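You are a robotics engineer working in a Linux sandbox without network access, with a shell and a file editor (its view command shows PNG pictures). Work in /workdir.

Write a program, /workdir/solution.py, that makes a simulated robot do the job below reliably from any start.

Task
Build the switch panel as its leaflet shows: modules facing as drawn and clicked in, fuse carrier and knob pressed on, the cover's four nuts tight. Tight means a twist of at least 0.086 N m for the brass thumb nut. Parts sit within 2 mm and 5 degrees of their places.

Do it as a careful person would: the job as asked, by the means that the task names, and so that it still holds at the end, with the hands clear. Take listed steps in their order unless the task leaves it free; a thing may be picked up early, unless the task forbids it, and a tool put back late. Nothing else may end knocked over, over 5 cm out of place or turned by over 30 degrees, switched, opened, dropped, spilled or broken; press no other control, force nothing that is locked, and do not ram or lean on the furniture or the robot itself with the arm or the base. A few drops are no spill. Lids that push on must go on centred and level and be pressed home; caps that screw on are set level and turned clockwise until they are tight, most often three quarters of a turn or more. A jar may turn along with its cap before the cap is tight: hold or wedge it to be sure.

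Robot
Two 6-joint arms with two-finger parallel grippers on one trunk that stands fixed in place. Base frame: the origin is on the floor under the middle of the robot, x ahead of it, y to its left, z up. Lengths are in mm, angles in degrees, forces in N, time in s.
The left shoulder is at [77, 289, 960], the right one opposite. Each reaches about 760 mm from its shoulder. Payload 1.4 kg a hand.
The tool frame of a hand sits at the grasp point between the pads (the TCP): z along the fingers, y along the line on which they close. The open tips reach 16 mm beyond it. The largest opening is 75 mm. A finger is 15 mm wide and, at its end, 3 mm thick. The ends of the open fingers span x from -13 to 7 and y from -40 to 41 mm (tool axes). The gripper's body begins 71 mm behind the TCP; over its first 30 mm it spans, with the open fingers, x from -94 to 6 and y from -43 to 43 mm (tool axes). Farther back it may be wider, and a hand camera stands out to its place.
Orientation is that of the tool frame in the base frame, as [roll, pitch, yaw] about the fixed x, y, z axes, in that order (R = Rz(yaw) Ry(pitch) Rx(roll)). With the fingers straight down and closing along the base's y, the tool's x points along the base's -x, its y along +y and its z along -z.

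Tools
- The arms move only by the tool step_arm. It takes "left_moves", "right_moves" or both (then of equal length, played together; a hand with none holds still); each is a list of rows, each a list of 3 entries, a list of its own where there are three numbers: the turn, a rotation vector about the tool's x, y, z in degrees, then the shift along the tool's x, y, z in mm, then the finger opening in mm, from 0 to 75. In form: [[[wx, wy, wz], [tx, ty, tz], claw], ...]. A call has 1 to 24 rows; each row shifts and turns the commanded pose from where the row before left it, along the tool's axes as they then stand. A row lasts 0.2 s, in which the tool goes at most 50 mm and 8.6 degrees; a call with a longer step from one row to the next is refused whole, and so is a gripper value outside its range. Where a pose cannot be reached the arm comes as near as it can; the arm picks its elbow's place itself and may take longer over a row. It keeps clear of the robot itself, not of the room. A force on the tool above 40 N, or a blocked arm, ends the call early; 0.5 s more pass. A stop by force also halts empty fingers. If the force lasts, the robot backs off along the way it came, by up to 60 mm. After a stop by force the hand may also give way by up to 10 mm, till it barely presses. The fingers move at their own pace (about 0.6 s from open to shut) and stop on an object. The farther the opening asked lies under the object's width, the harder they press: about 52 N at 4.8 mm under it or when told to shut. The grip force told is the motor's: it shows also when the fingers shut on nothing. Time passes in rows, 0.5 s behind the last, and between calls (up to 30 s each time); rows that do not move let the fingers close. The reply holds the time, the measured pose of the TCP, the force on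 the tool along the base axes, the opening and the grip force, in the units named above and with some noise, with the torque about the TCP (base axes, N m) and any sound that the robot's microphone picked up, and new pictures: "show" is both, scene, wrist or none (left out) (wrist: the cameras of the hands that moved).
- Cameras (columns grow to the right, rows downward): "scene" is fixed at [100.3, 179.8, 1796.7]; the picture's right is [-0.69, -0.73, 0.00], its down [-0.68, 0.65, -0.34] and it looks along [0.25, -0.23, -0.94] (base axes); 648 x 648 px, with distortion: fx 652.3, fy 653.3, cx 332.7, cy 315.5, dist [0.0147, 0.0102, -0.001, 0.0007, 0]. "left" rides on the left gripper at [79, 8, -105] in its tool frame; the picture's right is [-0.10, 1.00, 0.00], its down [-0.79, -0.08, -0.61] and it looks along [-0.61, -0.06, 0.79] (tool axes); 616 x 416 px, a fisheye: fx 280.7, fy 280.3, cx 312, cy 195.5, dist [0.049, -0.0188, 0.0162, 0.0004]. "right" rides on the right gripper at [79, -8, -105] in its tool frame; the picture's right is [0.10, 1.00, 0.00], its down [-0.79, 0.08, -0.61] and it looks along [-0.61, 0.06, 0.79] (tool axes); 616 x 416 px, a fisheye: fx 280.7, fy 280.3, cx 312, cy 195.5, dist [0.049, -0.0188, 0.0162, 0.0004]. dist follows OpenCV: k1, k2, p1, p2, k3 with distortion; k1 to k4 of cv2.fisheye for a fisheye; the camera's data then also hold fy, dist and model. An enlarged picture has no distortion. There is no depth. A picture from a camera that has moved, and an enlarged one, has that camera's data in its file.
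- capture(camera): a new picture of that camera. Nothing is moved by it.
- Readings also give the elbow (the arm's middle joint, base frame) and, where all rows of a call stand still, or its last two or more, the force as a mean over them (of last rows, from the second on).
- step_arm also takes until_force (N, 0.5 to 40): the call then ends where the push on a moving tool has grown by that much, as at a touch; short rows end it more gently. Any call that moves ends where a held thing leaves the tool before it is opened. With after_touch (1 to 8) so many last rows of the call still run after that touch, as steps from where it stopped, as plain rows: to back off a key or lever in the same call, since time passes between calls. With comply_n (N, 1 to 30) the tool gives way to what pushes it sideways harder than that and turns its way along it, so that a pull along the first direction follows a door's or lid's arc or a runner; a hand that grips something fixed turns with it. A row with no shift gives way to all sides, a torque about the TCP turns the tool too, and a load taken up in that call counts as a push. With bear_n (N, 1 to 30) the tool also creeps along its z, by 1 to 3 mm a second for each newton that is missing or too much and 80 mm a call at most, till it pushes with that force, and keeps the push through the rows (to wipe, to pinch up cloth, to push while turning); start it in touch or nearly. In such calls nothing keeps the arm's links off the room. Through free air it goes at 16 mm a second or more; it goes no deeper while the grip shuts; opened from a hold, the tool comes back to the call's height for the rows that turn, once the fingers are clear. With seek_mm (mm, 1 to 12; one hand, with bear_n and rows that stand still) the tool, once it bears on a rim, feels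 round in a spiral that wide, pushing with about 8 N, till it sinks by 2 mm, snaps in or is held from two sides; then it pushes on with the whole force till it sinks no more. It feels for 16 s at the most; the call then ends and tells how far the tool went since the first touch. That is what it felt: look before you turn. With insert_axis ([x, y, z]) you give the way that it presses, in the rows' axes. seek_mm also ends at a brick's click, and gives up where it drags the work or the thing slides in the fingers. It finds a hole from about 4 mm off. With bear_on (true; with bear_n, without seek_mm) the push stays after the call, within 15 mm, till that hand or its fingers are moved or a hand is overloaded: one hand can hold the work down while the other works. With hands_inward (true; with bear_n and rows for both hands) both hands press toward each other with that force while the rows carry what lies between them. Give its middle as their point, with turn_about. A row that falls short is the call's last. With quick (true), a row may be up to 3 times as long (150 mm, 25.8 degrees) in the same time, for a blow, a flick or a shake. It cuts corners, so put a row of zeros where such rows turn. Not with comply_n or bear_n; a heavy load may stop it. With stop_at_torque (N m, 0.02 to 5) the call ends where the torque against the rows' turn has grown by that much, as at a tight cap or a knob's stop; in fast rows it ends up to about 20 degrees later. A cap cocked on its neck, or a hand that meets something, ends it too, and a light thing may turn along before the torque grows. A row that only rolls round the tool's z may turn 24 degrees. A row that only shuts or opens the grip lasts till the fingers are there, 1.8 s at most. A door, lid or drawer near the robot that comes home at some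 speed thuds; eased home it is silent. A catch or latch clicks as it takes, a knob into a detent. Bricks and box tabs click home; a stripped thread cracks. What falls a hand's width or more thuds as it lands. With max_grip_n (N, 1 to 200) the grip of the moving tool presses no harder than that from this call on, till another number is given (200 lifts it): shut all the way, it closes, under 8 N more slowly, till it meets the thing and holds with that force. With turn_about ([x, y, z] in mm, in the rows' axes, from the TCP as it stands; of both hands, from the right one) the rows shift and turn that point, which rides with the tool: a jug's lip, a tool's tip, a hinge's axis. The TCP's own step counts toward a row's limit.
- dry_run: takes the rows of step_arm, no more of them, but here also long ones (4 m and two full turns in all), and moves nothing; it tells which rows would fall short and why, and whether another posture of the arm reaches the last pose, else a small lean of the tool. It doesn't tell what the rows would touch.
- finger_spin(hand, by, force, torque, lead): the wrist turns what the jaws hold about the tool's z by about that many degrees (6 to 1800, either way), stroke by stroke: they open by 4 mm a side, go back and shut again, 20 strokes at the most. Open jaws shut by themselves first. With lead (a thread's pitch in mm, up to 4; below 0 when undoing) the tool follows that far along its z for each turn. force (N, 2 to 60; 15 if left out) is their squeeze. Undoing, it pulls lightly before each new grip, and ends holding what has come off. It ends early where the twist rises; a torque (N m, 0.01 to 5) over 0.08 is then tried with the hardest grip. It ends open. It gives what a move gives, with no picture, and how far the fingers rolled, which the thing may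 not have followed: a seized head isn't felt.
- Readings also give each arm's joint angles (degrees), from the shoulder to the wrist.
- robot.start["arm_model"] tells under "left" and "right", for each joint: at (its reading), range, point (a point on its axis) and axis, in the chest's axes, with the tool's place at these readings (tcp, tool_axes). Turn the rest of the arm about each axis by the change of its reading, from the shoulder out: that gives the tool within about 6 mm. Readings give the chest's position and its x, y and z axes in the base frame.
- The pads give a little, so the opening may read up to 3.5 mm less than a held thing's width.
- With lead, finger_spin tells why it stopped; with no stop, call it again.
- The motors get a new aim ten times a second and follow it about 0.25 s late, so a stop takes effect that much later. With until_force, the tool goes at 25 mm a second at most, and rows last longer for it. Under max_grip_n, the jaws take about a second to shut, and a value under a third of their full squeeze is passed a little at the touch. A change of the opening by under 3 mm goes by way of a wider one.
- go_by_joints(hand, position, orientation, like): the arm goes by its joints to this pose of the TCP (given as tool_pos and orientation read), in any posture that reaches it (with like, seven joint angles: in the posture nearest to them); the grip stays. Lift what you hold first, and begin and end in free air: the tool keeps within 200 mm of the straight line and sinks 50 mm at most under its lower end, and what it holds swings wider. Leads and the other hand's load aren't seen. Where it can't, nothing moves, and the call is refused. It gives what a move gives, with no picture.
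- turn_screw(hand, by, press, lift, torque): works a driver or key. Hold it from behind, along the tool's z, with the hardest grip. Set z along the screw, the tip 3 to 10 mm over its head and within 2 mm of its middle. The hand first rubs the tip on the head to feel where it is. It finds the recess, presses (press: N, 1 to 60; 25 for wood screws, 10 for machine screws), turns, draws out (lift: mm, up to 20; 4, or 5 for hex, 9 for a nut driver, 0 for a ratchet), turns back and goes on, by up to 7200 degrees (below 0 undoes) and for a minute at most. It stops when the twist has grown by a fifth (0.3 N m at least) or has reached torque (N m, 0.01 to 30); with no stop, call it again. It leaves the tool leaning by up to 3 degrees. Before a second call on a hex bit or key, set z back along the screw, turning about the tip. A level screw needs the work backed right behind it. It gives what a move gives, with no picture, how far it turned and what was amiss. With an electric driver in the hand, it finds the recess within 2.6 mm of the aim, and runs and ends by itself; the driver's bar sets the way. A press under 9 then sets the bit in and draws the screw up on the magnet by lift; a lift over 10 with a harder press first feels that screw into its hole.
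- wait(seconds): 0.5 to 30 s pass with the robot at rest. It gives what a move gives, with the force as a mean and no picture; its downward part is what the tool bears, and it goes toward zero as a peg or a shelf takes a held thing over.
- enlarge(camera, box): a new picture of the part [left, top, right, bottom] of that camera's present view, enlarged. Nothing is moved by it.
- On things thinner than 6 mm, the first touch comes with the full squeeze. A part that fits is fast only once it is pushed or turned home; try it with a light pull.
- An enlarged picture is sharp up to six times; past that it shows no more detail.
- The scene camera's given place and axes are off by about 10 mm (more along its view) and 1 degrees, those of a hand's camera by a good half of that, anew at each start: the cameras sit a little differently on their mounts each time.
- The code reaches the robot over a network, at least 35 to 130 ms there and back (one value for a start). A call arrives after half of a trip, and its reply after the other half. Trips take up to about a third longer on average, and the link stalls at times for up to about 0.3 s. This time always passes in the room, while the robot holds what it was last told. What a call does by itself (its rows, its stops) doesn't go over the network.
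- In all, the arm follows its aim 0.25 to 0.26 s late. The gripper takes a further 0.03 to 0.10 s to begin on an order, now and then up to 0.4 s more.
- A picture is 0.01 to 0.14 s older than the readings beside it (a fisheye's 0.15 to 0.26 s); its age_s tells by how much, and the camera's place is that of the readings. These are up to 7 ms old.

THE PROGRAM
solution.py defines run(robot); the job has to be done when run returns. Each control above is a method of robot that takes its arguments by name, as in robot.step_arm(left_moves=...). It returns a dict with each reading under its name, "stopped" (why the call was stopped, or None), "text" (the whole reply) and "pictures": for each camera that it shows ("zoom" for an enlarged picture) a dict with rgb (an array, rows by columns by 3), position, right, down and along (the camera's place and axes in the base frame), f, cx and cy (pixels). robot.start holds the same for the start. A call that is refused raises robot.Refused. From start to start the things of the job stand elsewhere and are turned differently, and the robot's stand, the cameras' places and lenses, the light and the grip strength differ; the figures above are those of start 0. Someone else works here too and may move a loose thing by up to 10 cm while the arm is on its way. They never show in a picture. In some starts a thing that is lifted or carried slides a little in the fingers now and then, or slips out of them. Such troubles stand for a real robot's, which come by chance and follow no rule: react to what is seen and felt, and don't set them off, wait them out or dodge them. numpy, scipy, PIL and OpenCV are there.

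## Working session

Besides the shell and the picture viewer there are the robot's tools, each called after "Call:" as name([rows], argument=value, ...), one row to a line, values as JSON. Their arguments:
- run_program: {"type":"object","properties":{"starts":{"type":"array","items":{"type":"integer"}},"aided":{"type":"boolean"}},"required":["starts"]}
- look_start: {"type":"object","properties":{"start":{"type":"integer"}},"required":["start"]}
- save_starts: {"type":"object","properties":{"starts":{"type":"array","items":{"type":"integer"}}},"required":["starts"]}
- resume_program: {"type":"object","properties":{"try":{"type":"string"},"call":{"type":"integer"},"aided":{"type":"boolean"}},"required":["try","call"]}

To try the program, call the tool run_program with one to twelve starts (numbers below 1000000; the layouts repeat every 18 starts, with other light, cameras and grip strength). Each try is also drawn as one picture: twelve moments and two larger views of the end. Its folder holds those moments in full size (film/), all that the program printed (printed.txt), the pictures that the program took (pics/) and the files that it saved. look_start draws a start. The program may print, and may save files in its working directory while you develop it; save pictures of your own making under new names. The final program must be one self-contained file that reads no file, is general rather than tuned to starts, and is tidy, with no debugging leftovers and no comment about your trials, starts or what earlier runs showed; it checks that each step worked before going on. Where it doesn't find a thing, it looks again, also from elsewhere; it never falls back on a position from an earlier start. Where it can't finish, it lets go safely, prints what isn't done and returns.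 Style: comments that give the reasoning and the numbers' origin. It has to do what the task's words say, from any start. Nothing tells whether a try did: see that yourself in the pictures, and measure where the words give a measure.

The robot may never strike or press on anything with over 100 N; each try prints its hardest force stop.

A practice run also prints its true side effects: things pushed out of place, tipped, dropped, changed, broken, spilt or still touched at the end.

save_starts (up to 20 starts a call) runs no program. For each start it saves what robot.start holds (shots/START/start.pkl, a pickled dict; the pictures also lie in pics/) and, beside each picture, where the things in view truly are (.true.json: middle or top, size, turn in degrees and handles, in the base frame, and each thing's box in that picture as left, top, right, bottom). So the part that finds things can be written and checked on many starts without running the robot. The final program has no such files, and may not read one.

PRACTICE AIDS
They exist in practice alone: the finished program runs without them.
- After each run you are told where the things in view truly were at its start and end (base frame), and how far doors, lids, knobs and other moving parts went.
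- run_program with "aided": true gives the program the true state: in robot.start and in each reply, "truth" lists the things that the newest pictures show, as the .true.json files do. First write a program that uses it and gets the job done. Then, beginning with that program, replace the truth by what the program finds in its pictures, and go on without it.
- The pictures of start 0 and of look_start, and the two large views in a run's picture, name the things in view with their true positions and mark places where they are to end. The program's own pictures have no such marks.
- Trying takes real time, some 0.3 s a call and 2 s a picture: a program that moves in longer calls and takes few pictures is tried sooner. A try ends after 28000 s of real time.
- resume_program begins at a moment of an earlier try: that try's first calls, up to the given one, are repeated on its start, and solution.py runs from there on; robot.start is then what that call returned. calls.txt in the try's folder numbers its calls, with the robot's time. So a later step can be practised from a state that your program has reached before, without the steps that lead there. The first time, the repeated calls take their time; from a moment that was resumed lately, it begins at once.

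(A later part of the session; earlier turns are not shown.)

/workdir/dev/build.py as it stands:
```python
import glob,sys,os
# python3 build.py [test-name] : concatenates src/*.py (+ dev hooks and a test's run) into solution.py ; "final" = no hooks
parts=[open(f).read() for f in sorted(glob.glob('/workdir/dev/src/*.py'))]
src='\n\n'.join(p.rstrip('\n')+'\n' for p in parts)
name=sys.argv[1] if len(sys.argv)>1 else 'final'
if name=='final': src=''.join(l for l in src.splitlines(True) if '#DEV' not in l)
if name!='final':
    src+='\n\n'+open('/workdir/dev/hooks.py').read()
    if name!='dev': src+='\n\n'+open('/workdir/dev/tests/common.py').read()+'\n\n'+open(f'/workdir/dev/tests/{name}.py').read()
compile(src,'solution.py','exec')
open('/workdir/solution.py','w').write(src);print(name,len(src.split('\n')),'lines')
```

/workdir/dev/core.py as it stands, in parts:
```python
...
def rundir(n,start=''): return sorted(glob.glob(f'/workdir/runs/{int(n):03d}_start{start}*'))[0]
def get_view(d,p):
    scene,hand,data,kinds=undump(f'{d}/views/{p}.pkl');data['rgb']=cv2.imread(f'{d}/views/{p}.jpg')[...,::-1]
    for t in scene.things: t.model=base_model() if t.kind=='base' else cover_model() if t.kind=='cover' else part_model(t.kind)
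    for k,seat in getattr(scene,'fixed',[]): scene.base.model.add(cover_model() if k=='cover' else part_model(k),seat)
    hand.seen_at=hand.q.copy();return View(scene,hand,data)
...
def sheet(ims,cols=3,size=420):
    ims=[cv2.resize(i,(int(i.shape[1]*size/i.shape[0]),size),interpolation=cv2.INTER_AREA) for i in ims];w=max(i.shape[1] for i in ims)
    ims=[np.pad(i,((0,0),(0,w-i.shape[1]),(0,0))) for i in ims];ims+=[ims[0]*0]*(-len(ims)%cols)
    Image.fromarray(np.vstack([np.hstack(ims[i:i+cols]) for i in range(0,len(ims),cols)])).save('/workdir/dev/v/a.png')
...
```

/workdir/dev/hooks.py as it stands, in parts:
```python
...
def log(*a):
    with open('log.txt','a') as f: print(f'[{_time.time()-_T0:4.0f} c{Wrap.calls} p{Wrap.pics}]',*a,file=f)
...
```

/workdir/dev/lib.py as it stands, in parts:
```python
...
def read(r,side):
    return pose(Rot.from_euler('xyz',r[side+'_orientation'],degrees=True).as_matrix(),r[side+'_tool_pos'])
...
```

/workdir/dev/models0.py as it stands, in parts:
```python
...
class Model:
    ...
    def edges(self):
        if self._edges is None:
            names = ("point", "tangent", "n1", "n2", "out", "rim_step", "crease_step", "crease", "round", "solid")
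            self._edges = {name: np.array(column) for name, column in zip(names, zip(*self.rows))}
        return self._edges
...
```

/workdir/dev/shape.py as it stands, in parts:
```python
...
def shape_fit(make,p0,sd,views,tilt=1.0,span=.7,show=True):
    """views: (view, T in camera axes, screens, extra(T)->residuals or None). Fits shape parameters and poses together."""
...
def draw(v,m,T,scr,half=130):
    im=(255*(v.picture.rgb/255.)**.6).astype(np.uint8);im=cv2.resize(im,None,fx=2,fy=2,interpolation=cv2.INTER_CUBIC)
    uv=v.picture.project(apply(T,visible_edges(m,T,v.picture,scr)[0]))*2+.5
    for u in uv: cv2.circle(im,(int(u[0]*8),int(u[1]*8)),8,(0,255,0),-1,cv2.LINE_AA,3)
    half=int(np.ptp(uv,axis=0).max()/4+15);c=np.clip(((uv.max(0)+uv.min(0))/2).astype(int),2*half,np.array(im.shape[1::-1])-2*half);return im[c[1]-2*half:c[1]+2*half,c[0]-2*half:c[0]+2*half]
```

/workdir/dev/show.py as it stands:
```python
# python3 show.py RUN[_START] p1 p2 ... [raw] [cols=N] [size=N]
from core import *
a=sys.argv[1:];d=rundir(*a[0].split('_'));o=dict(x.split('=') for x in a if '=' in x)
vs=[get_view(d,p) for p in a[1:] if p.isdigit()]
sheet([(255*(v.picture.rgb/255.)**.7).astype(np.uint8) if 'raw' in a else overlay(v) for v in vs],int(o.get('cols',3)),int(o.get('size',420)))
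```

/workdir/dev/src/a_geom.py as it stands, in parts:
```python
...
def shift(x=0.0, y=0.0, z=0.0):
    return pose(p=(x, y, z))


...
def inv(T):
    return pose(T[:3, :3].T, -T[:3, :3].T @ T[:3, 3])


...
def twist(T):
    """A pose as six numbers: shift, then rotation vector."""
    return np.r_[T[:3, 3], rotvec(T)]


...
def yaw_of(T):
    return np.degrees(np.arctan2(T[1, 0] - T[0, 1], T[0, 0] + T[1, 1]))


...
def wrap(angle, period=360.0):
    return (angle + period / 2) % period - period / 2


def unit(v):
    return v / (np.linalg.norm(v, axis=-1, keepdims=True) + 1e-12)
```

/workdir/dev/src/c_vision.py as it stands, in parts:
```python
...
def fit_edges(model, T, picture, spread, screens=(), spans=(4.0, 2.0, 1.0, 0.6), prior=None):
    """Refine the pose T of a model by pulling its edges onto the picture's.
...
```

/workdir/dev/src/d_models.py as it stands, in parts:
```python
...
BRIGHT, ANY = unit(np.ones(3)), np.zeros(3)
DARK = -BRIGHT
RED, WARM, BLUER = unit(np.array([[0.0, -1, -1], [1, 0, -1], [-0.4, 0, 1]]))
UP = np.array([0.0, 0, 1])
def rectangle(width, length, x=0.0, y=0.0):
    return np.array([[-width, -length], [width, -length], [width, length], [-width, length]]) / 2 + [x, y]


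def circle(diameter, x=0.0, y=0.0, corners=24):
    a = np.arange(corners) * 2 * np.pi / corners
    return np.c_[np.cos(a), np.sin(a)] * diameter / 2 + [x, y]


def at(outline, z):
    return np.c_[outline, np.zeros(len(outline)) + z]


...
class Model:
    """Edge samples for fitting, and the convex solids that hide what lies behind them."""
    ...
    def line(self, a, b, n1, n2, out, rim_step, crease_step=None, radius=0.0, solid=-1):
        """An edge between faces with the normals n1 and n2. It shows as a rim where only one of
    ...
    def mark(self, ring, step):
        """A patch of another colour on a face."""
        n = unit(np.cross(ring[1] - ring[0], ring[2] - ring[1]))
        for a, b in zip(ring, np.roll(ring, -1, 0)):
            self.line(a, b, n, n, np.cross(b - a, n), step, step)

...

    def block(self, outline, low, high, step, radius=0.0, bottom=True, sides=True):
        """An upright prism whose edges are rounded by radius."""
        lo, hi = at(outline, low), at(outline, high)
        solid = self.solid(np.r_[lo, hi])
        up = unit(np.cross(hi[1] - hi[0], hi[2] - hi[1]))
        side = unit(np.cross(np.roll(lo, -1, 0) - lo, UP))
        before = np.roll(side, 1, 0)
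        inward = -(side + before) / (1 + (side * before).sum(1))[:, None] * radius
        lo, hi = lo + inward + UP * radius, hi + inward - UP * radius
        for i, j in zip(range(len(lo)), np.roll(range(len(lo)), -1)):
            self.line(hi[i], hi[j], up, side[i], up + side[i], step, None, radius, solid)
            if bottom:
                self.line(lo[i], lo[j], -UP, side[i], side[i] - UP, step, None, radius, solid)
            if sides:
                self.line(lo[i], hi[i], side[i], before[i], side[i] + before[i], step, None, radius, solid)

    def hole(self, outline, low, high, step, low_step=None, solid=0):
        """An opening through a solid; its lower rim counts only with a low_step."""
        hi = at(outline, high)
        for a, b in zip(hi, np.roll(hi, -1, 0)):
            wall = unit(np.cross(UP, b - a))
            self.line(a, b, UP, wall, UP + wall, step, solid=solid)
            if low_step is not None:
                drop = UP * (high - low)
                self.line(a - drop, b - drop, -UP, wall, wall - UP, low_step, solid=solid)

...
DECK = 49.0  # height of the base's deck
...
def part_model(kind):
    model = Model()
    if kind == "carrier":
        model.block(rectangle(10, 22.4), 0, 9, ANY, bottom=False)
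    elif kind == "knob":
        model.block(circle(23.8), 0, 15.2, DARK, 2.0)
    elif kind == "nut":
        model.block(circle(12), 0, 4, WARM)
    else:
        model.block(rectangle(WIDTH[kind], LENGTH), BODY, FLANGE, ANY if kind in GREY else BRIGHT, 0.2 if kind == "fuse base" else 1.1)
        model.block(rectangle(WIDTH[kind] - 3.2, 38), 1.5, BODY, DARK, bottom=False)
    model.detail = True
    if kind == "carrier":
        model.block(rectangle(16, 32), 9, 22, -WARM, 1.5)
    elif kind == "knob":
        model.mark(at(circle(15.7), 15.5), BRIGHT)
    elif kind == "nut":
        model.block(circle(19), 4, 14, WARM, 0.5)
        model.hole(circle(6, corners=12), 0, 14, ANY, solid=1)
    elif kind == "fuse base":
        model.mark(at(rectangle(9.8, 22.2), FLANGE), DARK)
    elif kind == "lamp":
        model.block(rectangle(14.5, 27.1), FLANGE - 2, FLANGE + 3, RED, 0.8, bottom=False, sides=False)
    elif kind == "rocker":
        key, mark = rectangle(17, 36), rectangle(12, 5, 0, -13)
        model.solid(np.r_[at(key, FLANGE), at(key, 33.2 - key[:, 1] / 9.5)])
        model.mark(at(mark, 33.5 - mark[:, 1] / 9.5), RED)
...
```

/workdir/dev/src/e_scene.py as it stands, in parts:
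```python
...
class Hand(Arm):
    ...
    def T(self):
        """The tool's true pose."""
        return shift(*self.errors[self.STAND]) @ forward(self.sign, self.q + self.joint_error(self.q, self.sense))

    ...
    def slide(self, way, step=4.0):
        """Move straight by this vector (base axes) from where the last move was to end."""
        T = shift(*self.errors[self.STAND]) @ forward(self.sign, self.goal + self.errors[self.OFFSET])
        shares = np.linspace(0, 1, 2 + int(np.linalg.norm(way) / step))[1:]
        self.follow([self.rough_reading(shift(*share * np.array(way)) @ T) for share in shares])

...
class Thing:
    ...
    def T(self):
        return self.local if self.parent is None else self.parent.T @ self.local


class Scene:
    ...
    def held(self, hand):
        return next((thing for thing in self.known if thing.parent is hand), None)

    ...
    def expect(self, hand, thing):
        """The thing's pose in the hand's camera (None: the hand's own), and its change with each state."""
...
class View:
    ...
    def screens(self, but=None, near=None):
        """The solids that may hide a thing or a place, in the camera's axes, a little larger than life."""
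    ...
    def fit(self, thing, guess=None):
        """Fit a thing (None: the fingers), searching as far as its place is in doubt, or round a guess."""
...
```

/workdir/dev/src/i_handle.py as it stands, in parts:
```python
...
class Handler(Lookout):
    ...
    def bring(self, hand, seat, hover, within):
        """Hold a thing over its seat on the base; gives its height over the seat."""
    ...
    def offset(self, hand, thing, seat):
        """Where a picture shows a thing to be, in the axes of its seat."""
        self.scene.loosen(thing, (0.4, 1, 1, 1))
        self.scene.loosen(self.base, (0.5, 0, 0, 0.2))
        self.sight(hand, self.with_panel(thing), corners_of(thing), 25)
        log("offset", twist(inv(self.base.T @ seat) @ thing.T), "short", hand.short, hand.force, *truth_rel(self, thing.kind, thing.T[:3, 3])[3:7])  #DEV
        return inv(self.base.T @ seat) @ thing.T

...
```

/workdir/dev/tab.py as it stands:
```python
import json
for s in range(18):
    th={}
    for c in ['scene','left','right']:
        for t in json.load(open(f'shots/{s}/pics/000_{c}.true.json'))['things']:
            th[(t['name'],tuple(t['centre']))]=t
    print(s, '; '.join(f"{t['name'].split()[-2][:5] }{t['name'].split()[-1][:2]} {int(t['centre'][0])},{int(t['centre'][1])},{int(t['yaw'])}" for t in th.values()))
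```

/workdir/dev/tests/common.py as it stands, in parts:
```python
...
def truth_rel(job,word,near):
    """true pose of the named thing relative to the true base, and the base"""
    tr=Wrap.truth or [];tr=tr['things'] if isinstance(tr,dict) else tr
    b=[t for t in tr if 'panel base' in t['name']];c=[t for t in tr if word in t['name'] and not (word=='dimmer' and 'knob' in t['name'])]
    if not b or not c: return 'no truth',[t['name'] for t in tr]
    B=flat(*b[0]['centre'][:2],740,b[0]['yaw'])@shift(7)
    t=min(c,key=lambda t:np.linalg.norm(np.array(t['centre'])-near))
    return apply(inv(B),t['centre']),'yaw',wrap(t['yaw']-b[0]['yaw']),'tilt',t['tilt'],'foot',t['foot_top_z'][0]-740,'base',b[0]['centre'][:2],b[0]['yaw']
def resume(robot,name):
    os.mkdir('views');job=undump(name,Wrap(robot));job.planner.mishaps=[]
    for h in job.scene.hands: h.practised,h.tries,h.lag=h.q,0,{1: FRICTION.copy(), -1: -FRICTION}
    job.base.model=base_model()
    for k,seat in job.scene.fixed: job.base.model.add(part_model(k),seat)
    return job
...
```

View /workdir/dev/v/a.png

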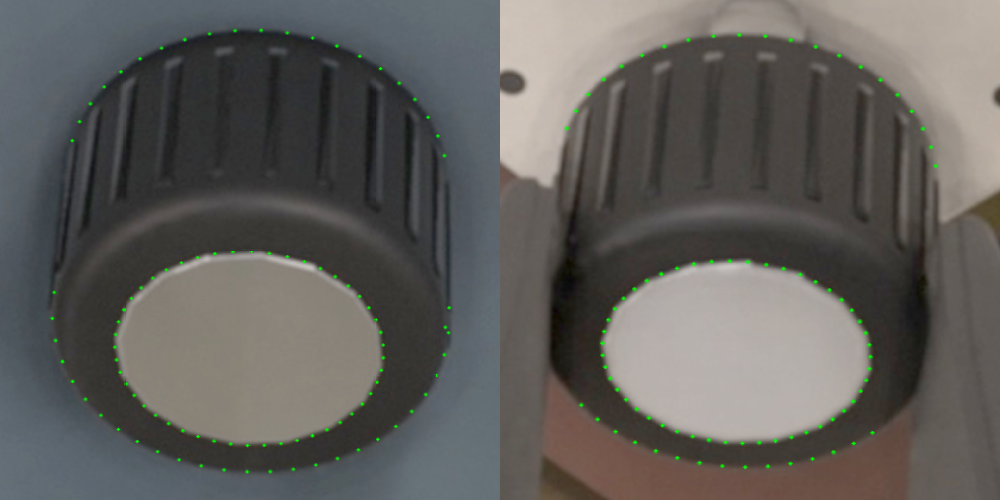

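```bash
cd /workdir/dev; python3 - <<'EOF'
s=open('src/d_models.py').read()
s=s.replace("""        model.block(circle(23.8), 0, 15.2, DARK, 2.0)
""","""        model.block(circle(24.1), 0, 15.2, DARK, 2.4, foot=0.5)
""")
s=s.replace("model.mark(at(circle(15.7), 15.5), BRIGHT)","model.mark(at(circle(16.1), 15.3), BRIGHT)")
old=s[s.index("    def block(self"):s.index("    def hole(self")]
new='''    def block(self, outline, low, high, step, radius=0.0, bottom=True, sides=True, foot=None):
        """An upright prism whose edges are rounded by radius (the lower ones by foot, if given)."""
        lo, hi, foot = at(outline, low), at(outline, high), radius if foot is None else foot
        solid = self.solid(np.r_[lo, hi])
        up = unit(np.cross(hi[1] - hi[0], hi[2] - hi[1]))
        side = unit(np.cross(np.roll(lo, -1, 0) - lo, UP))
        before = np.roll(side, 1, 0)
        inward = -(side + before) / (1 + (side * before).sum(1))[:, None]
        sole, lo, hi = lo + (inward + UP) * foot, lo + (inward + UP) * radius, hi + (inward - UP) * radius
        for i, j in zip(range(len(lo)), np.roll(range(len(lo)), -1)):
            self.line(hi[i], hi[j], up, side[i], up + side[i], step, None, radius, solid)
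            if bottom:
                self.line(sole[i], sole[j], -UP, side[i], side[i] - UP, step, None, foot, solid)
            if sides:
                self.line(lo[i], hi[i], side[i], before[i], side[i] + before[i], step, None, radius, solid)

'''
s=s.replace(old,new)
open('src/d_models.py','w').write(s)
s=open('src/i_handle.py').read()
s=s.replace("*truth_rel(self, thing.kind, thing.T[:3, 3])[3:7])","*truth_off(self, thing, seat))")
open('src/i_handle.py','w').write(s)
s=open('tests/common.py').read()
s=s.replace("    for k,seat in job.scene.fixed:","    for t in job.scene.things[2:]: t.model=part_model(t.kind)\n    for k,seat in job.scene.fixed:")
s+='''def truth_off(job,thing,seat):
    t=truth_rel(job,{'fuse base':'fuse base','carrier':'carrier'}.get(thing.kind,thing.kind),thing.T[:3,3])
    if len(t)<5: return ()
    return 'T',(t[0]-seat[:3,3])[:2].round(1),'yaw',round(wrap(t[2]-yaw_of(seat))),'tilt',t[4],'foot',t[6]
'''
open('tests/common.py','w').write(s)
EOF
python3 build.py k1
```

```text
k1 1859 lines
```

Call:
resume_program(try="022_start19", call=844, aided=true)

```text
start 19: the program crashed; ended at 1406 s after 129 calls; force stops 0; side effects: none; picture: runs/029_start19/film.png
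truly, at the start (base frame, mm): yellow switch panel base middle [431.0, 89.0, 770.0], turned -91.0 degrees; brown cover plate middle [434.0, 424.0, 754.0], turned 1.0 degrees; grey fuse base middle [582.0, -168.0, 755.0], turned -105.0 degrees; red pilot lamp module middle [306.0, -23.0, 756.0], turned 155.0 degrees; rocker switch middle [475.0, -343.0, 758.0], turned -60.0 degrees; rocker switch middle [426.0, -146.0, 758.0], turned 64.0 degrees; rocker switch middle [638.0, -177.0, 758.0], turned -180.0 degrees; rocker switch middle [608.0, -234.0, 758.0], turned -82.0 degrees; dimmer module middle [336.0, -155.0, 760.0], turned 82.0 degrees; black usb module middle [371.0, -337.0, 755.0], turned -72.0 degrees; three-pin socket module middle [312.0, -252.0, 755.0], turned 72.0 degrees; three-pin socket module middle [409.0, -215.0, 755.0], turned -52.0 degrees; three-pin socket module middle [515.0, -212.0, 755.0], turned -87.0 degrees; blue fuse carrier middle [587.0, -277.0, 751.0], turned -109.0 degrees; black dimmer knob middle [443.0, -279.0, 747.0], turned 177.0 degrees; brass thumb nut middle [275.0, 40.0, 747.0], turned -34.0 degrees
truly, at the end (base frame, mm): yellow switch panel base middle [431.0, 89.0, 770.0], turned -91.0 degrees; brown cover plate middle [431.0, 83.0, 790.0], turned -91.0 degrees; grey fuse base middle [470.0, 160.0, 783.0], turned -91.0 degrees; red pilot lamp module middle [469.0, 138.0, 784.0], turned -91.0 degrees; rocker switch middle [469.0, 115.0, 786.0], turned -91.0 degrees; rocker switch middle [468.0, 70.0, 786.0], turned -91.0 degrees; rocker switch middle [638.0, -177.0, 758.0], turned -180.0 degrees; rocker switch middle [469.0, 93.0, 786.0], turned -91.0 degrees; dimmer module middle [467.0, 14.0, 788.0], turned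 -91.0 degrees; black usb module middle [396.0, 151.0, 783.0], turned -91.0 degrees; three-pin socket module middle [393.0, 16.0, 783.0], turned -91.0 degrees; three-pin socket module middle [394.0, 61.0, 783.0], turned -91.0 degrees; three-pin socket module middle [395.0, 106.0, 783.0], turned -91.0 degrees; blue fuse carrier middle [470.0, 156.0, 805.0], turned 88.0 degrees; black dimmer knob middle [467.0, 14.0, 806.0], turned 129.0 degrees; brass thumb nut middle [275.0, 40.0, 747.0], turned -34.0 degrees
Traceback (most recent call last):
  File "solution.py", line 1857, in run
    job.let_go(hand,job.base,(.5,3,2,1),22);job.offset(hand,thing,seat)
                                            ~~~~~~~~~~^^^^^^^^^^^^^^^^^
  File "solution.py", line 1696, in offset
    self.sight(hand, self.with_panel(thing), corners_of(thing), 25)
    ~~~~~~~~~~^^^^^^^^^^^^^^^^^^^^^^^^^^^^^^^^^^^^^^^^^^^^^^^^^^^^^
  File "solution.py", line 1617, in sight
    raise Trouble(f"the {thing.kind} is not where it should be")
<run_path>.Trouble: the carrier is not where it should be
```

```bash
cd /workdir/dev; ./lg 29_19
```

```text
0 PLAN knob right 0.8 lean 15 odd [0. 0. 0. 0. 0. 0.] [444.41 -279.72] 
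2 align [-1.64 -0.4 -1.01] [-0.29 0.41 0.02] short [-1.65 0.03 -0.85]
2 shut 22.8 59.1 [-1. -0.17 -1.37]
3 held [0.02 -0.96 1.2 -0.73 0.13 3.14]
3 seat [67.5 37. 60. -0. -0. -135. ]
5 align [1.36 -3.36 0.63] [-0.83 1.09 -0.35] short [0.35 0.06 -1.04]
6 align [0.38 0.23 0.65] [0.04 0.18 0.2 ] short [0.06 0.52 0.54]
7 offset [0.01 -0.3 13.41 0.22 -0.29 0.35] short [-0.04 0.52 0.35] [-0.6 -1.9 0.9] T [-1.1 0.3] yaw -5 tilt 1 foot 71.0
8 offset [-0.03 -0.04 9.31 0.25 -0.3 0.51] short [-0.06 0.56 3.05] [-1.4 -0.3 2.1] T [-1.1 0.3] yaw -5 tilt 1 foot 67.0
9 offset [-0.08 0.76 3.82 0.44 -0.28 0.58] short [-0.3 0.46 3.55] [0.2 -1.3 0.8] T [-1.1 0.3] yaw -5 tilt 1 foot 61.0
9 6 [-0.5 -0.7 8.4]
10 offset [-0.36 1.26 0.58 0.63 -0.18 0.73] short [-1.04 -0.29 -0.91] [0.7 0. 8.3] T [-0.1 0.3] yaw -5 tilt 1 foot 58.0
10 12 [1.9 1.2 15.9]
11 offset [-0.39 1.21 0.29 0.59 -0.18 0.88] short [-1.51 -0.39 -2.13] [1.8 0.6 15.4] T [-0.1 0.3] yaw -5 tilt 1 foot 58.0
11 18 [1.3 -0.1 21. ]
12 offset [-0.43 1.19 0.13 0.58 -0.25 1.01] short [-1.9 -0.39 -3.33] [1.3 -0.6 20.6] T [-0.1 0.3] yaw -5 tilt 1 foot 58.0
13 offset [-0.4 1.49 0.92 0.53 -0.23 1. ] short [-0.52 0.12 0.26] [0.3 -1.1 2.7] T [-0.1 0.3] yaw -5 tilt 1 foot 58.0
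14 offset [-0.37 1.77 1.18 -0.47 -0.94 1.42] short [-1.45 -0.56 -4.13] [0. -1.1 -0.7] T [-0.1 0.3] yaw -5 tilt 0 foot 58.0
14 PLAN carrier right 0.6 lean 25 odd [0. 0. 0. 0. 0. 0.] [586.09 -277.39] [290. -35.]
16 align [-1.98 1.7 1.78] [0.27 0.18 0.08] short [-0.45 0.77 1.52]
17 align [-1.33 -0.72 -0.34] [0.03 0.24 -0.09] short [-1.06 -0.72 -0.65]
17 shut 15.0 58.9 [0.83 0.01 -0.43]
18 held [-0.99 -1.12 1.37 0.03 1.89 2.57]
21 PLAN carrier left 0.3 lean 5 odd [0. 0. 0. 0. 0. 0.] [290.13 -34.76] 
23 align [0.84 1.15 -0.96] [0.11 0.08 0.17] short [0.31 0.2 -0.63]
23 shut 30.9 58.9 [0.91 -1.64 1.33]
24 held [-2.14 -0.11 -1.75 -0.06 1.14 -0.08]
24 seat [-78.75 37. 50. 0. -0. -180. ]
26 align [-0.55 -0.79 1.14] [0.13 -0.79 0.35] short [-0.08 -0.36 0.8 ]
27 align [0.05 0.29 0.81] [-0.5 0.11 0.07] short [0.14 0.3 0.58]
28 offset [-0.35 0.16 13.31 -0.08 0.64 0.33] short [0.03 0.31 0.43] [-0.6 0.7 1.2] T [-2.9 0.7] yaw -1 tilt 2 foot 64.0
29 offset [0.4 -0.25 7.38 -0.63 1.1 0.25] short [0.31 0.27 1.47] [-0.2 0.1 2.3] T [-2.9 1.7] yaw -1 tilt 1 foot 58.0
30 offset [0.57 -0.91 7.4 -0.92 1.56 0.35] short [0.83 0.26 6.95] [-0.2 0.1 5. ] T [-2.9 1.7] yaw -1 tilt 1 foot 58.0
30 6 [2.2 -0.7 13.6]
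31 offset [-0.39 -1.87 5.79 -0.97 1.71 0.19] short [0.35 -0.61 5.66] [2.6 -0.3 14.4] T [-2.9 1.7] yaw -1 tilt 1 foot 57.0
31 12 [0.8 -0.3 18. ]
32 offset [0.46 -1.34 6.1 -0.99 1.74 0.22] short [0.05 -0.71 4.74] [0.5 -0.6 18.2] T [-2.9 1.7] yaw -1 tilt 0 foot 57.0
32 18 [0.3 -0.6 23.4]
33 offset [0.05 -1.59 6.33 -1.27 2.12 0.2 ] short [-1.26 -0.11 3.26] [0.9 -0.2 23.6] T [-2.9 1.7] yaw -1 tilt 0 foot 57.0
34 offset [0.43 -1.46 7.67 -1.36 2.08 0.28] short [0.72 -0.64 6.46] [-0.2 0.3 8.1] T [-3. 2.7] yaw -1 tilt 0 foot 58.0
```

```bash
cd /workdir/dev; python3 show.py 29_19 17 23 28 30 34 35 cols=3 size=480
```

```text
(no output)
```

View /workdir/dev/v/a.png

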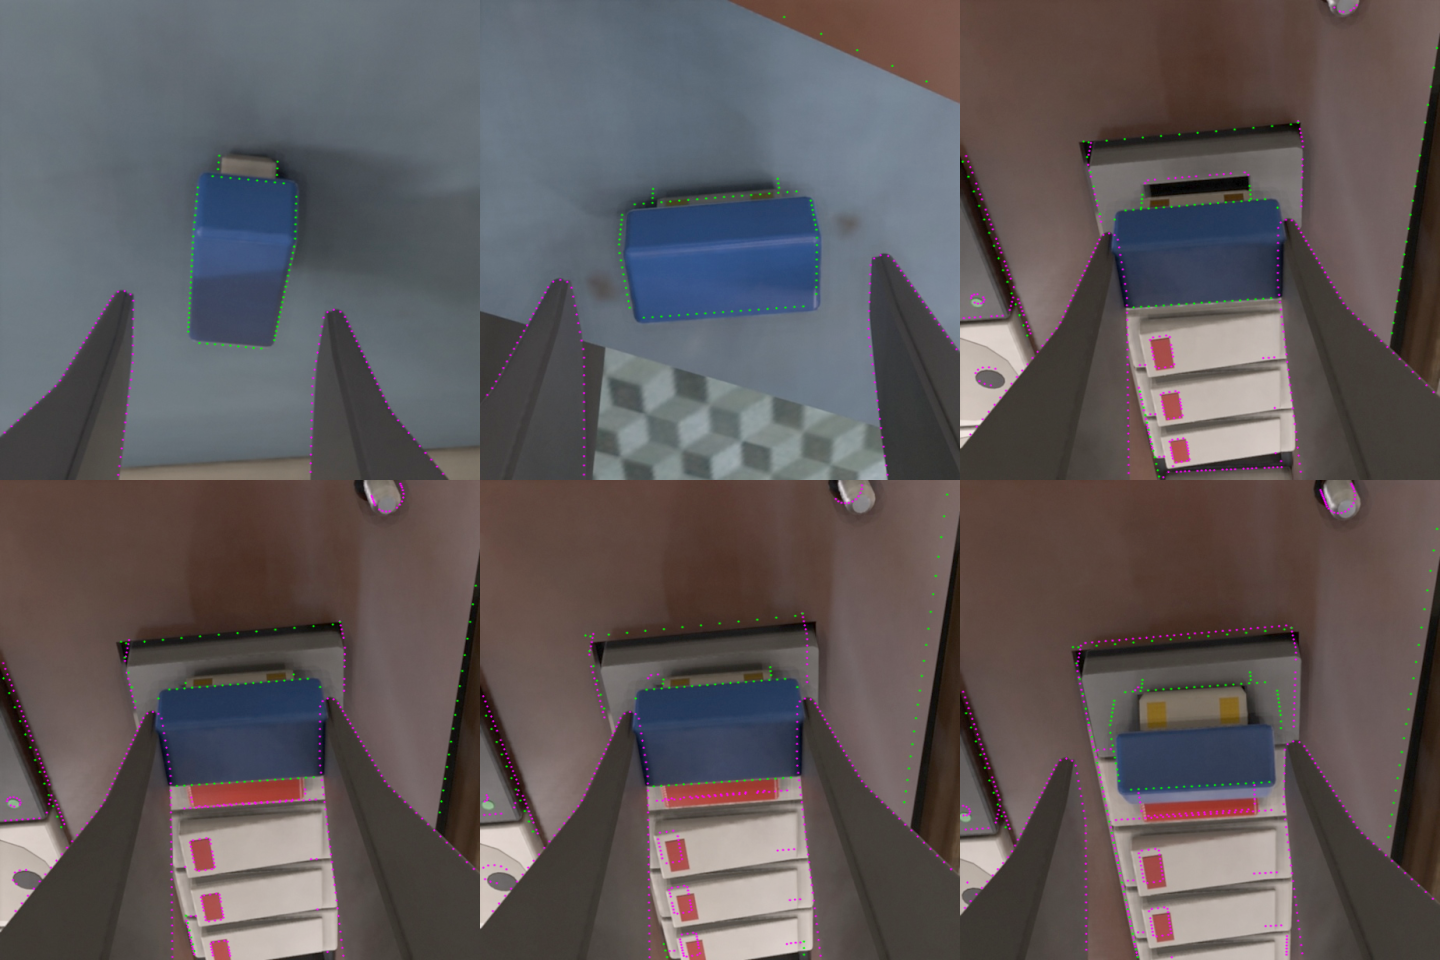

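```bash
cd /workdir/dev; cat > t1.py <<'EOF'
from shape import *
d=rundir(29,19)
def make(W,L,z0,H,r,w,l,c):
    m=Model(50)
    def blk(w,l,*a,**k):
        o=rectangle(w,l);n0=len(m.edges['point']) if m.edges else 0
        m.block(o,*a,**k)
    m.spacing=1.0;m.line=lambda a,b,*x,**k: (setattr(m,'spacing',np.linalg.norm(b-a)/12),Model.line(m,a,b,*x,**k))
    blk(w,l,0,z0+1,ANY,c);blk(W,L,z0,H,-WARM,r);return m
views=[]
for p in (15,16,17,18,20,21,22,23,24,28,29):
    v=get_view(d,p);sc=v.scene;t=[t for t in sc.things if t.kind=='carrier'][0];T=v.fit(t).T
    views.append((v,T,v.screens(t),None))
p,Ts=shape_fit(make,(16,32,9,22,1.2,9.4,21.4,1),np.array([1,.02,1,.02,1,1,1,1]),views,tilt=.5)
for (v,_,scr,_),T in zip(views[-2:],Ts[-2:]):
    sc=v.scene;B=sc.expect(v.hand,sc.base)[0]@shift(-78.75,37,29);B=v.fit(sc.base).T@shift(-78.75,37,29)
    f=fit_edges(part_model('fuse base'),B,v.picture,(10,10,10,.2,.2,2),v.screens(sc.base),(3,2,1,.6));print(round(f.share,2),twist(inv(B)@f.T),twist(inv(B@shift(z=30))@T))
sheet([draw(v,make(*p),T,scr,110) for (v,_,scr,_),T in [list(zip(views,Ts))[k] for k in (2,7,10)]],3,500)
EOF
python3 t1.py
```

```text
params [15.93 31.99  9.89 22.02  0.6   9.27 21.92  2.9 ] rms 0.146 median 0.063
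0.95 [-0.11  0.02  0.28  0.03 -0.08  0.35] [  -1.13   -0.15    3.76   -0.82   -0.18 -179.99]
0.95 [-0.65  0.04  1.11  0.04  0.    0.32] [  -1.68    0.45   -1.34    2.83    1.31 -179.32]
```

View /workdir/dev/v/a.png

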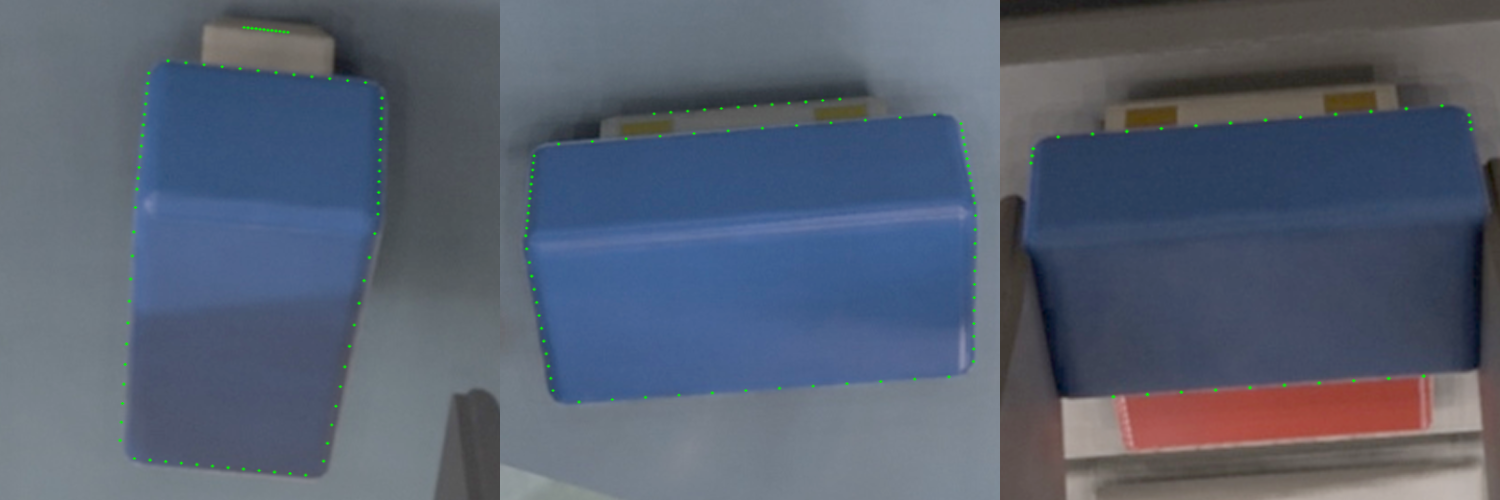

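```bash
cd /workdir/dev; sed -i 's/blk(w,l,0,z0+1,ANY,c)/blk(w,l,c,11,ANY,0)/; s/(16,32,9,22,1.2,9.4,21.4,1),np.array(\[1,.02,1,.02,1,1,1,1\])/(16,32,9.5,22,1.1,9.6,22,1.5),np.array([1,.02,1,.02,.02,1,1,1])/; s/norm(b-a)\/12/norm(b-a)\/20/' t1.py; python3 t1.py
```

```text
params [16.01 32.    9.46 22.    1.07  9.18 22.46  1.84] rms 0.143 median 0.055
0.95 [-0.11  0.02  0.28  0.03 -0.08  0.35] [ -1.44  -0.18   4.18   1.78   0.52 179.7 ]
0.95 [-0.65  0.04  1.11  0.04  0.    0.32] [ -1.95   0.2   -0.84  -2.64  -0.16 179.89]
```

View /workdir/dev/v/a.png

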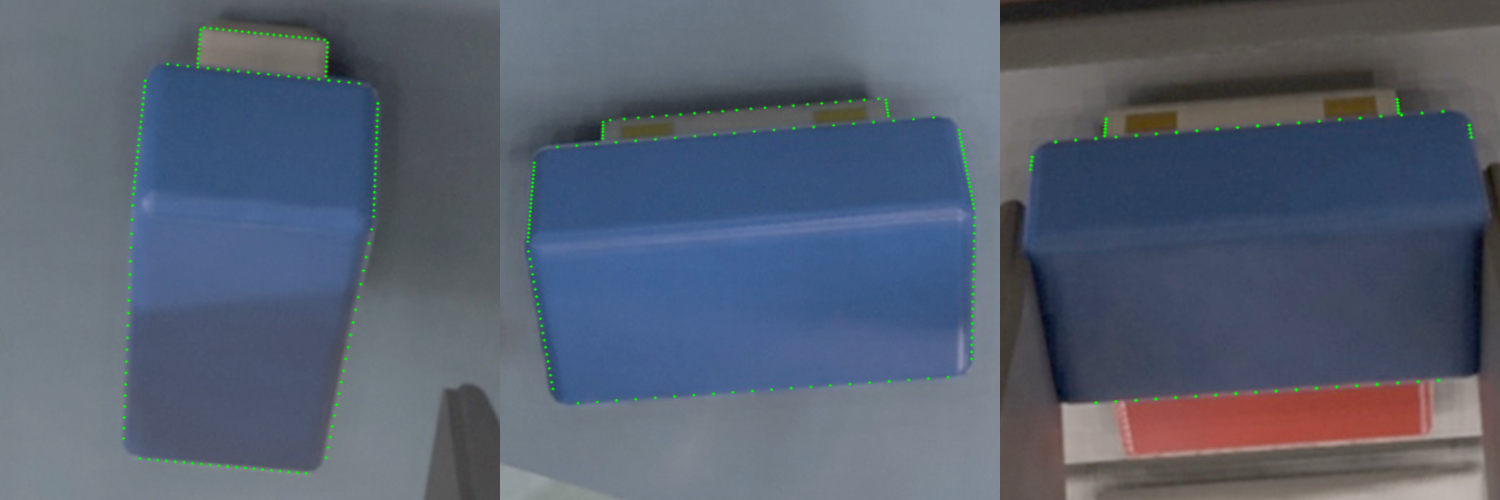

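```bash
cd /workdir/dev; ls -d ../runs/02*; cat > t1.py <<'EOF'
from shape import *
d=rundir(22,19)
def make(D,z0,H,r,rb,dh,dn,zn):
    m=Model(50);m.block(circle(dn,corners=36),zn,5,WARM,sides=False);m.block(circle(D,corners=48),z0,H,WARM,r,foot=rb,sides=False);m.hole(circle(dh,corners=24),0,H,ANY,solid=1);return m
views=[]
for p in range(1,40):
    if not os.path.exists(f'{d}/views/{p}.pkl'): continue
    v=get_view(d,p);sc=v.scene
    if v.picture.dist is not None: continue
    t=[t for t in sc.known if t.kind=='nut'];t=min(t,key=lambda t:np.linalg.norm((t.T-v.hand.T)[:3,3]))
    if np.linalg.norm((t.T-v.hand.T)[:3,3])>80: continue
    f=v.fit(t);print(p,t.parent is not None,round(f.share,2),f.count,twist(inv(sc.expect(v.hand,t)[0])@f.T),twist(inv(sc.base.T)@t.T)[:3])
    if f.share>.6: views.append((v,f.T,v.screens(t),None))
p,Ts=shape_fit(make,(19,4,14,.5,.5,6,12,0),np.array([.02,1,.02,1,1,1,1,.02]),views[:7],tilt=.5)
for (v,T0,_,_),T in zip(views,Ts): print(twist(inv(T0)@T))
sheet([draw(v,make(*p),T,scr,110) for (v,_,scr,_),T in [list(zip(views,Ts))[k] for k in (1,4,6)]],3,450)
EOF
python3 t1.py
```

```text
../runs/020_start19
../runs/021_start19
../runs/022_start19
../runs/023_start19
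../runs/024_start19
../runs/025_start19
../runs/026_start19
../runs/027_start19
../runs/028_start19
../runs/029_start19
11 False 0.97 56 [-0.83 -1.8   0.14 -0.15 -0.49  0.4 ] [  45.7  -154.41    0.56]
12 True 1.0 30 [ 1.7   1.56 -0.84  0.12 -0.52  0.06] [  44.89 -156.17   28.49]
14 True 1.0 30 [ 0.27 -0.14 -0.85  0.23  0.95  0.  ] [-118.68  -65.65   63.6 ]
15 True 1.0 29 [-0.03 -0.08 -0.19 -0.13  0.44 -1.31] [-118.91  -65.71   64.  ]
16 True 1.0 29 [ 0.3  -0.02 -0.48  0.21  0.07  0.2 ] [-118.53  -65.91   64.11]
17 True 0.86 25 [-0.46  0.06  0.33 -0.15  1.18  0.08] [-117.99  -66.03   56.87]
18 True 0.27 13 [ 0.47 -0.03  0.69 -0.79  0.2   0.63] [-119.94  -62.98   58.45]
19 True 0.1 5 [-0.05 -0.05  0.16 -0.27  0.22 -0.24] [-120.55  -60.34   62.12]
20 True 0.06 3 [ 0.04 -0.05  0.33  0.13  0.14 -0.01] [-123.24  -59.58   63.3 ]
params [19.    4.56 14.    0.78  0.5   5.65 12.    0.  ] rms 0.153 median 0.037
[-0.35  0.23  0.93 -0.06 -1.29  0.04]
[-0.98  0.32  1.45  0.01 -0.27 -0.  ]
[-1.18  0.35  1.61  0.01 -0.06  0.  ]
[-1.23  0.35  1.64  0.03  0.1   0.01]
[-1.26  0.28  1.65 -0.09  0.08  0.01]
[-2.12  0.66  2.67  0.17  0.49 -0.01]Traceback (most recent call last):
  File "/workdir/dev/t1.py", line 16, in <module>
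    sheet([draw(v,make(*p),T,scr,110) for (v,_,scr,_),T in [list(zip(views,Ts))[k] for k in (1,4,6)]],3,450)
                                                            ~~~~~~~~~~~~~~~~~~~^^^
IndexError: list index out of range
```

View /workdir/dev/v/a.png

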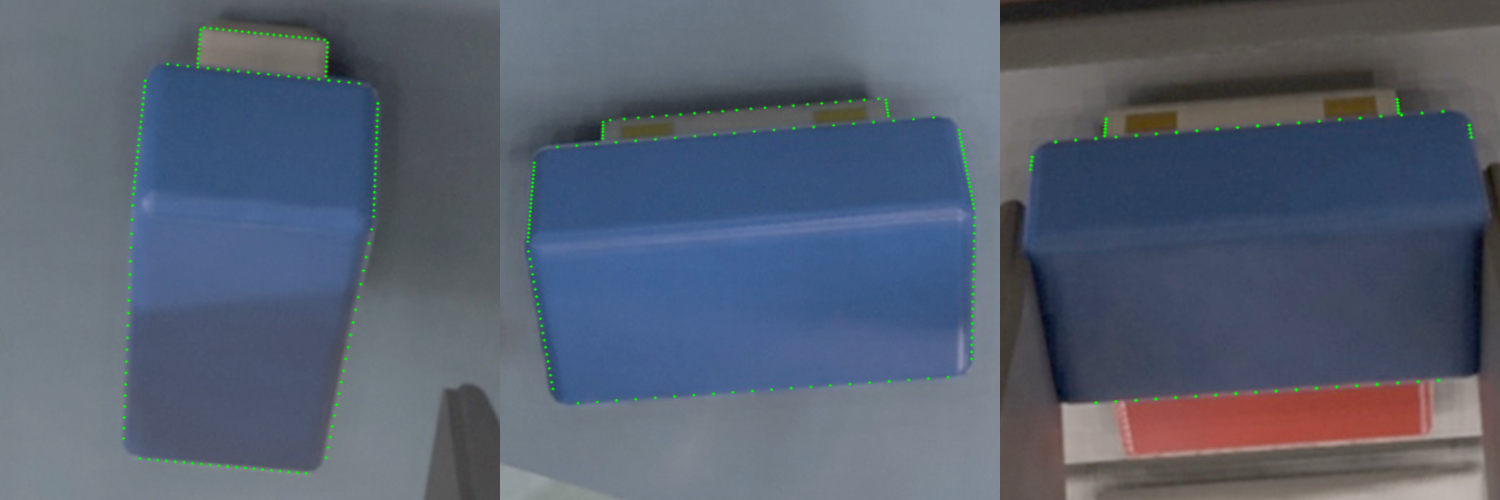

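```bash
cd /workdir/dev; ./lg 25_19 | cut -c1-110 | head -20 | awk 'NR%3==1'; cat > t1.py <<'EOF'
from shape import *
def make(D,z0,H,r,rb,dh,dn,zn):
    m=Model(50);m.block(circle(dn,corners=36),zn,5,WARM,sides=False);m.block(circle(D,corners=48),z0,H,WARM,r,foot=rb,sides=False);m.hole(circle(dh,corners=24),0,H,ANY,solid=1);return m
views=[];info=[]
for n,p in ((22,11),(22,12),(22,15),(22,17),(25,1),(25,4),(25,10),(25,16)):
    v=get_view(rundir(n,19),p);sc=v.scene
    t=[t for t in sc.known if t.kind=='nut'];t=min(t,key=lambda t:np.linalg.norm((t.T-v.hand.T)[:3,3]))
    f=v.fit(t);views.append((v,f.T,v.screens(t),None));info.append(v.fit(sc.base).T@shift(-119,-66,53))
p,Ts=shape_fit(make,(19,4,14,.5,.5,6,12,0),np.array([.02,1,.02,1,1,1,1,.02]),views,tilt=.5)
for (v,T0,_,_),T,B in list(zip(views,Ts,info))[2:]: print(twist(inv(B)@T0)[:3],twist(inv(B)@T)[:3])
sheet([draw(v,make(*p),T,scr,110) for (v,_,scr,_),T in [list(zip(views,Ts))[k] for k in (0,2,6)]],3,450)
EOF
python3 t1.py
```

```text
0 (np.int64(11), np.int64(6)) 150
2 1 h 4.9 5.1 miss [-0.9 0. 1.2] yaw 60.0 ft 57.0 ([431.0, 89.0], -91.0) (17.4, 13.3, 17.4) a -19 m -0.03 [0.0
5 4 h 4.8 4.7 miss [-0.8 2. 1. ] yaw -13.0 ft 56.0 ([431.0, 90.0], -91.0) (17.8, 40.9, 17.8) a -20 m -0.03 [0.Traceback (most recent call last):
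  File "/workdir/dev/t1.py", line 6, in <module>
    v=get_view(rundir(n,19),p);sc=v.scene
  File "/workdir/dev/core.py", line 9, in get_view
    scene,hand,data,kinds=undump(f'{d}/views/{p}.pkl');data['rgb']=cv2.imread(f'{d}/views/{p}.jpg')[...,::-1]
                          ~~~~~~^^^^^^^^^^^^^^^^^^^^^^
  File "/workdir/dev/hooks.py", line 32, in undump
    return U(open(name,'rb')).load()
             ~~~~^^^^^^^^^^^
FileNotFoundError: [Errno 2] No such file or directory: '/workdir/runs/025_start19/views/10.pkl'
```

View /workdir/dev/v/a.png

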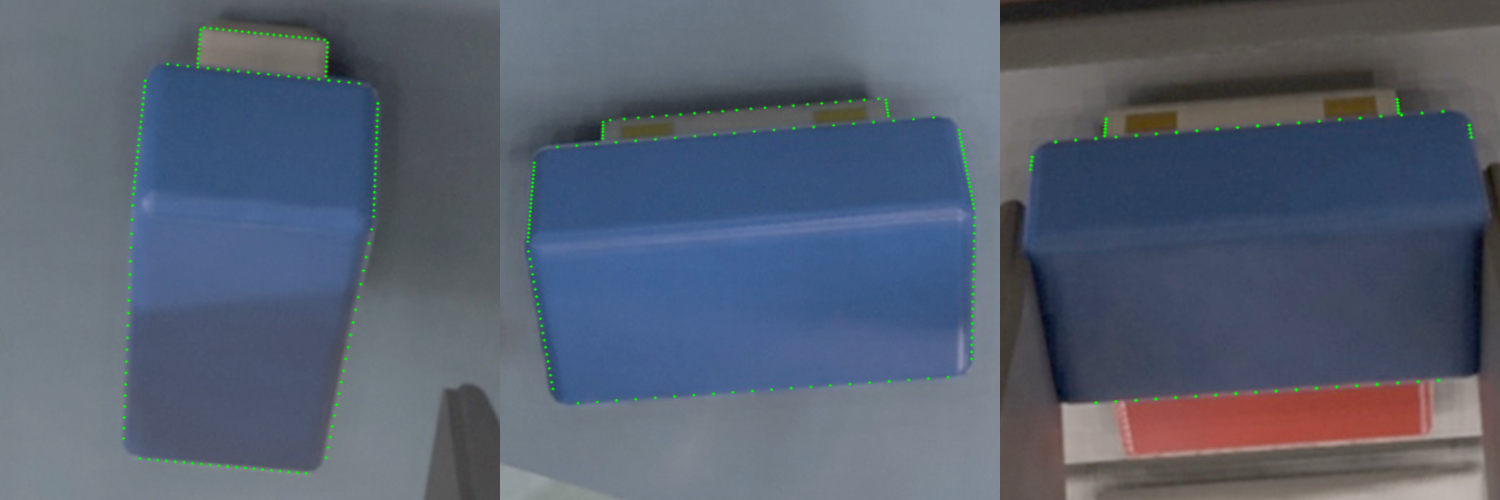

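```bash
cd /workdir/dev; ./lg 26_19 | cut -c1-60 | awk 'NR%5==2'; sed -i 's/(25,1),(25,4),(25,10),(25,16)/(26,2),(26,7),(26,12),(26,17)/' t1.py; python3 t1.py
```

```text
1 0 h 4.7 5.0 miss [-1.2 0.6 1.7] yaw 69.0 ft 57.0 ([431.0, 
6 5 h 3.0 3.1 miss [-0.1 1.7 1. ] yaw 39.0 ft 55.0 ([431.0, 
11 10 h 1.4 1.3 miss [-1.6 1.7 1. ] yaw 11.0 ft 53.0 ([430.0
15 14 h 0.2 -0.1 miss [-0.3 1.8 0.4] yaw 129.0 ft 52.0 ([430
20 19 h 0.0 -0.2 miss [-2.6 1.2 1.7] yaw 78.0 ft 52.0 ([430.
left_moment: [0.02, -0.26, 0.72]
r
left_wrist_force: [-4.5, 0.4, 0.4]
left_elbow: [186.6, 270.2, 1200.0]
left_orientation: [177.9, 3.1, -121.1]
left_joint angles: [12.2, 24.6, 0.0, 114.7, 41.7, 93.7, 71.2
left_tool_pos: [363.1, 203.0, 810.4]
left_grasp_force: 59.1
25 OUT OF STEP [-0.32 -0.03 0.54 -0.11 0.39 3.4 ] time: 1650
left_grip_width: 16.5
26 25 h 0.0 -0.3 miss [-1.5 1.2 0.5] yaw 37.0 ft 52.0 ([429.
params [19.    3.05 14.    0.5   2.07  5.43 12.    0.  ] rms 0.135 median 0.048
[-0.35  1.43  9.03] [-0.39  1.52  8.94]
[0.5  0.8  2.45] [ 0.46 -0.2   3.61]
[ 0.98 -0.42  4.88] [ 1.47 -0.55  5.26]
[ 1.47 -0.34  3.52] [ 2.16 -0.44  3.99]
[ 1.49 -0.03  1.89] [ 2.04 -0.11  2.22]
[ 1.67 -0.15  1.17] [ 2.08 -0.2   1.24]
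```

View /workdir/dev/v/a.png

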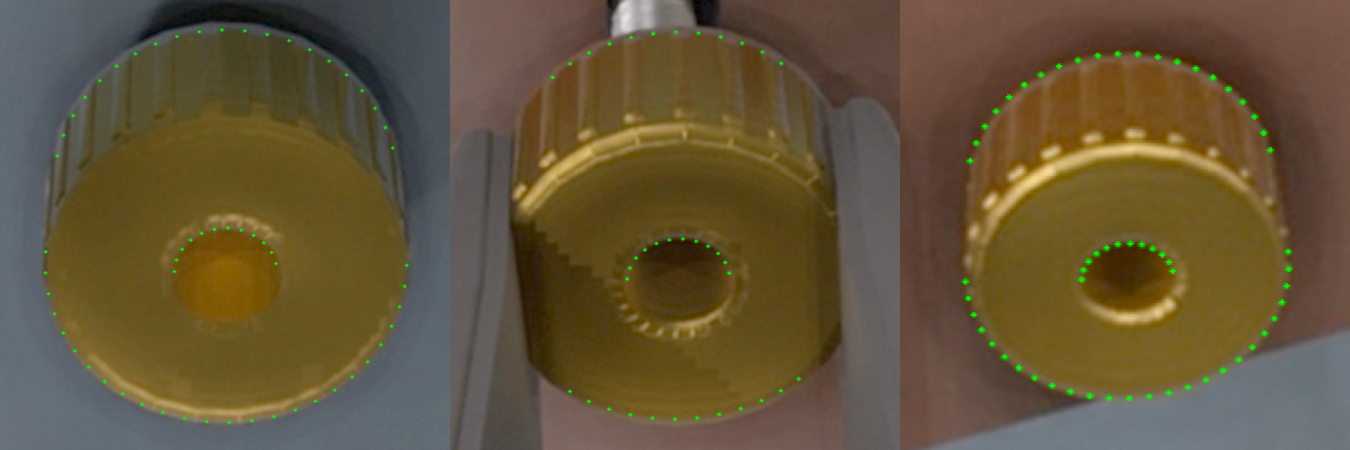

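```bash
cd /workdir/dev; python3 - <<'EOF'
s=open('src/d_models.py').read()
s=s.replace("model.block(rectangle(10, 22.4), 0, 9, ANY, bottom=False)","model.block(rectangle(9.2, 22.4), 1.8, 10, ANY)  # the plug, above its chamfer")
s=s.replace("model.block(rectangle(16, 32), 9, 22, -WARM, 1.5)","model.block(rectangle(16, 32), 9.5, 22, -WARM, 1.1)")
s=s.replace("model.hole(circle(6, corners=12), 0, 14, ANY, solid=1)","model.hole(circle(5.5, corners=12), 0, 14, ANY, solid=1)")
open('src/d_models.py','w').write(s)
EOF
cat > tests/n2.py <<'EOF'
def run(robot):
    job=resume(robot,'../022_start19/job_65.pkl');sc=job.scene;hand=job.left;nut=sc.held(hand)
    seat=shift(-119,-66,DECK+4)
    hand.slide((0,0,12))
    R=(inv(job.base.T)@hand.T)[:3,:3];X=unit(R[:,0]*[1,1,0]);Y=unit(R[:,1]*[1,1,0])
    for a,b in ((0,0),(0,1.5),(0,-2.5),(0,3.5),(0,-4.5),(0,5.5),(2,0),(-2,0),(3.5,0),(-3.5,0)):
        S=seat@shift(*(a*X+b*Y));log('TRY',a,b)
        hand.slide((0,0,2-job.bring(hand,S,11,.7)))
        o=job.offset(hand,nut,seat)[:3,3];log('   RES',o@X,o@Y,o[2])
        hand.slide((0,0,10))
EOF
python3 build.py n2
```

```text
n2 1855 lines
```

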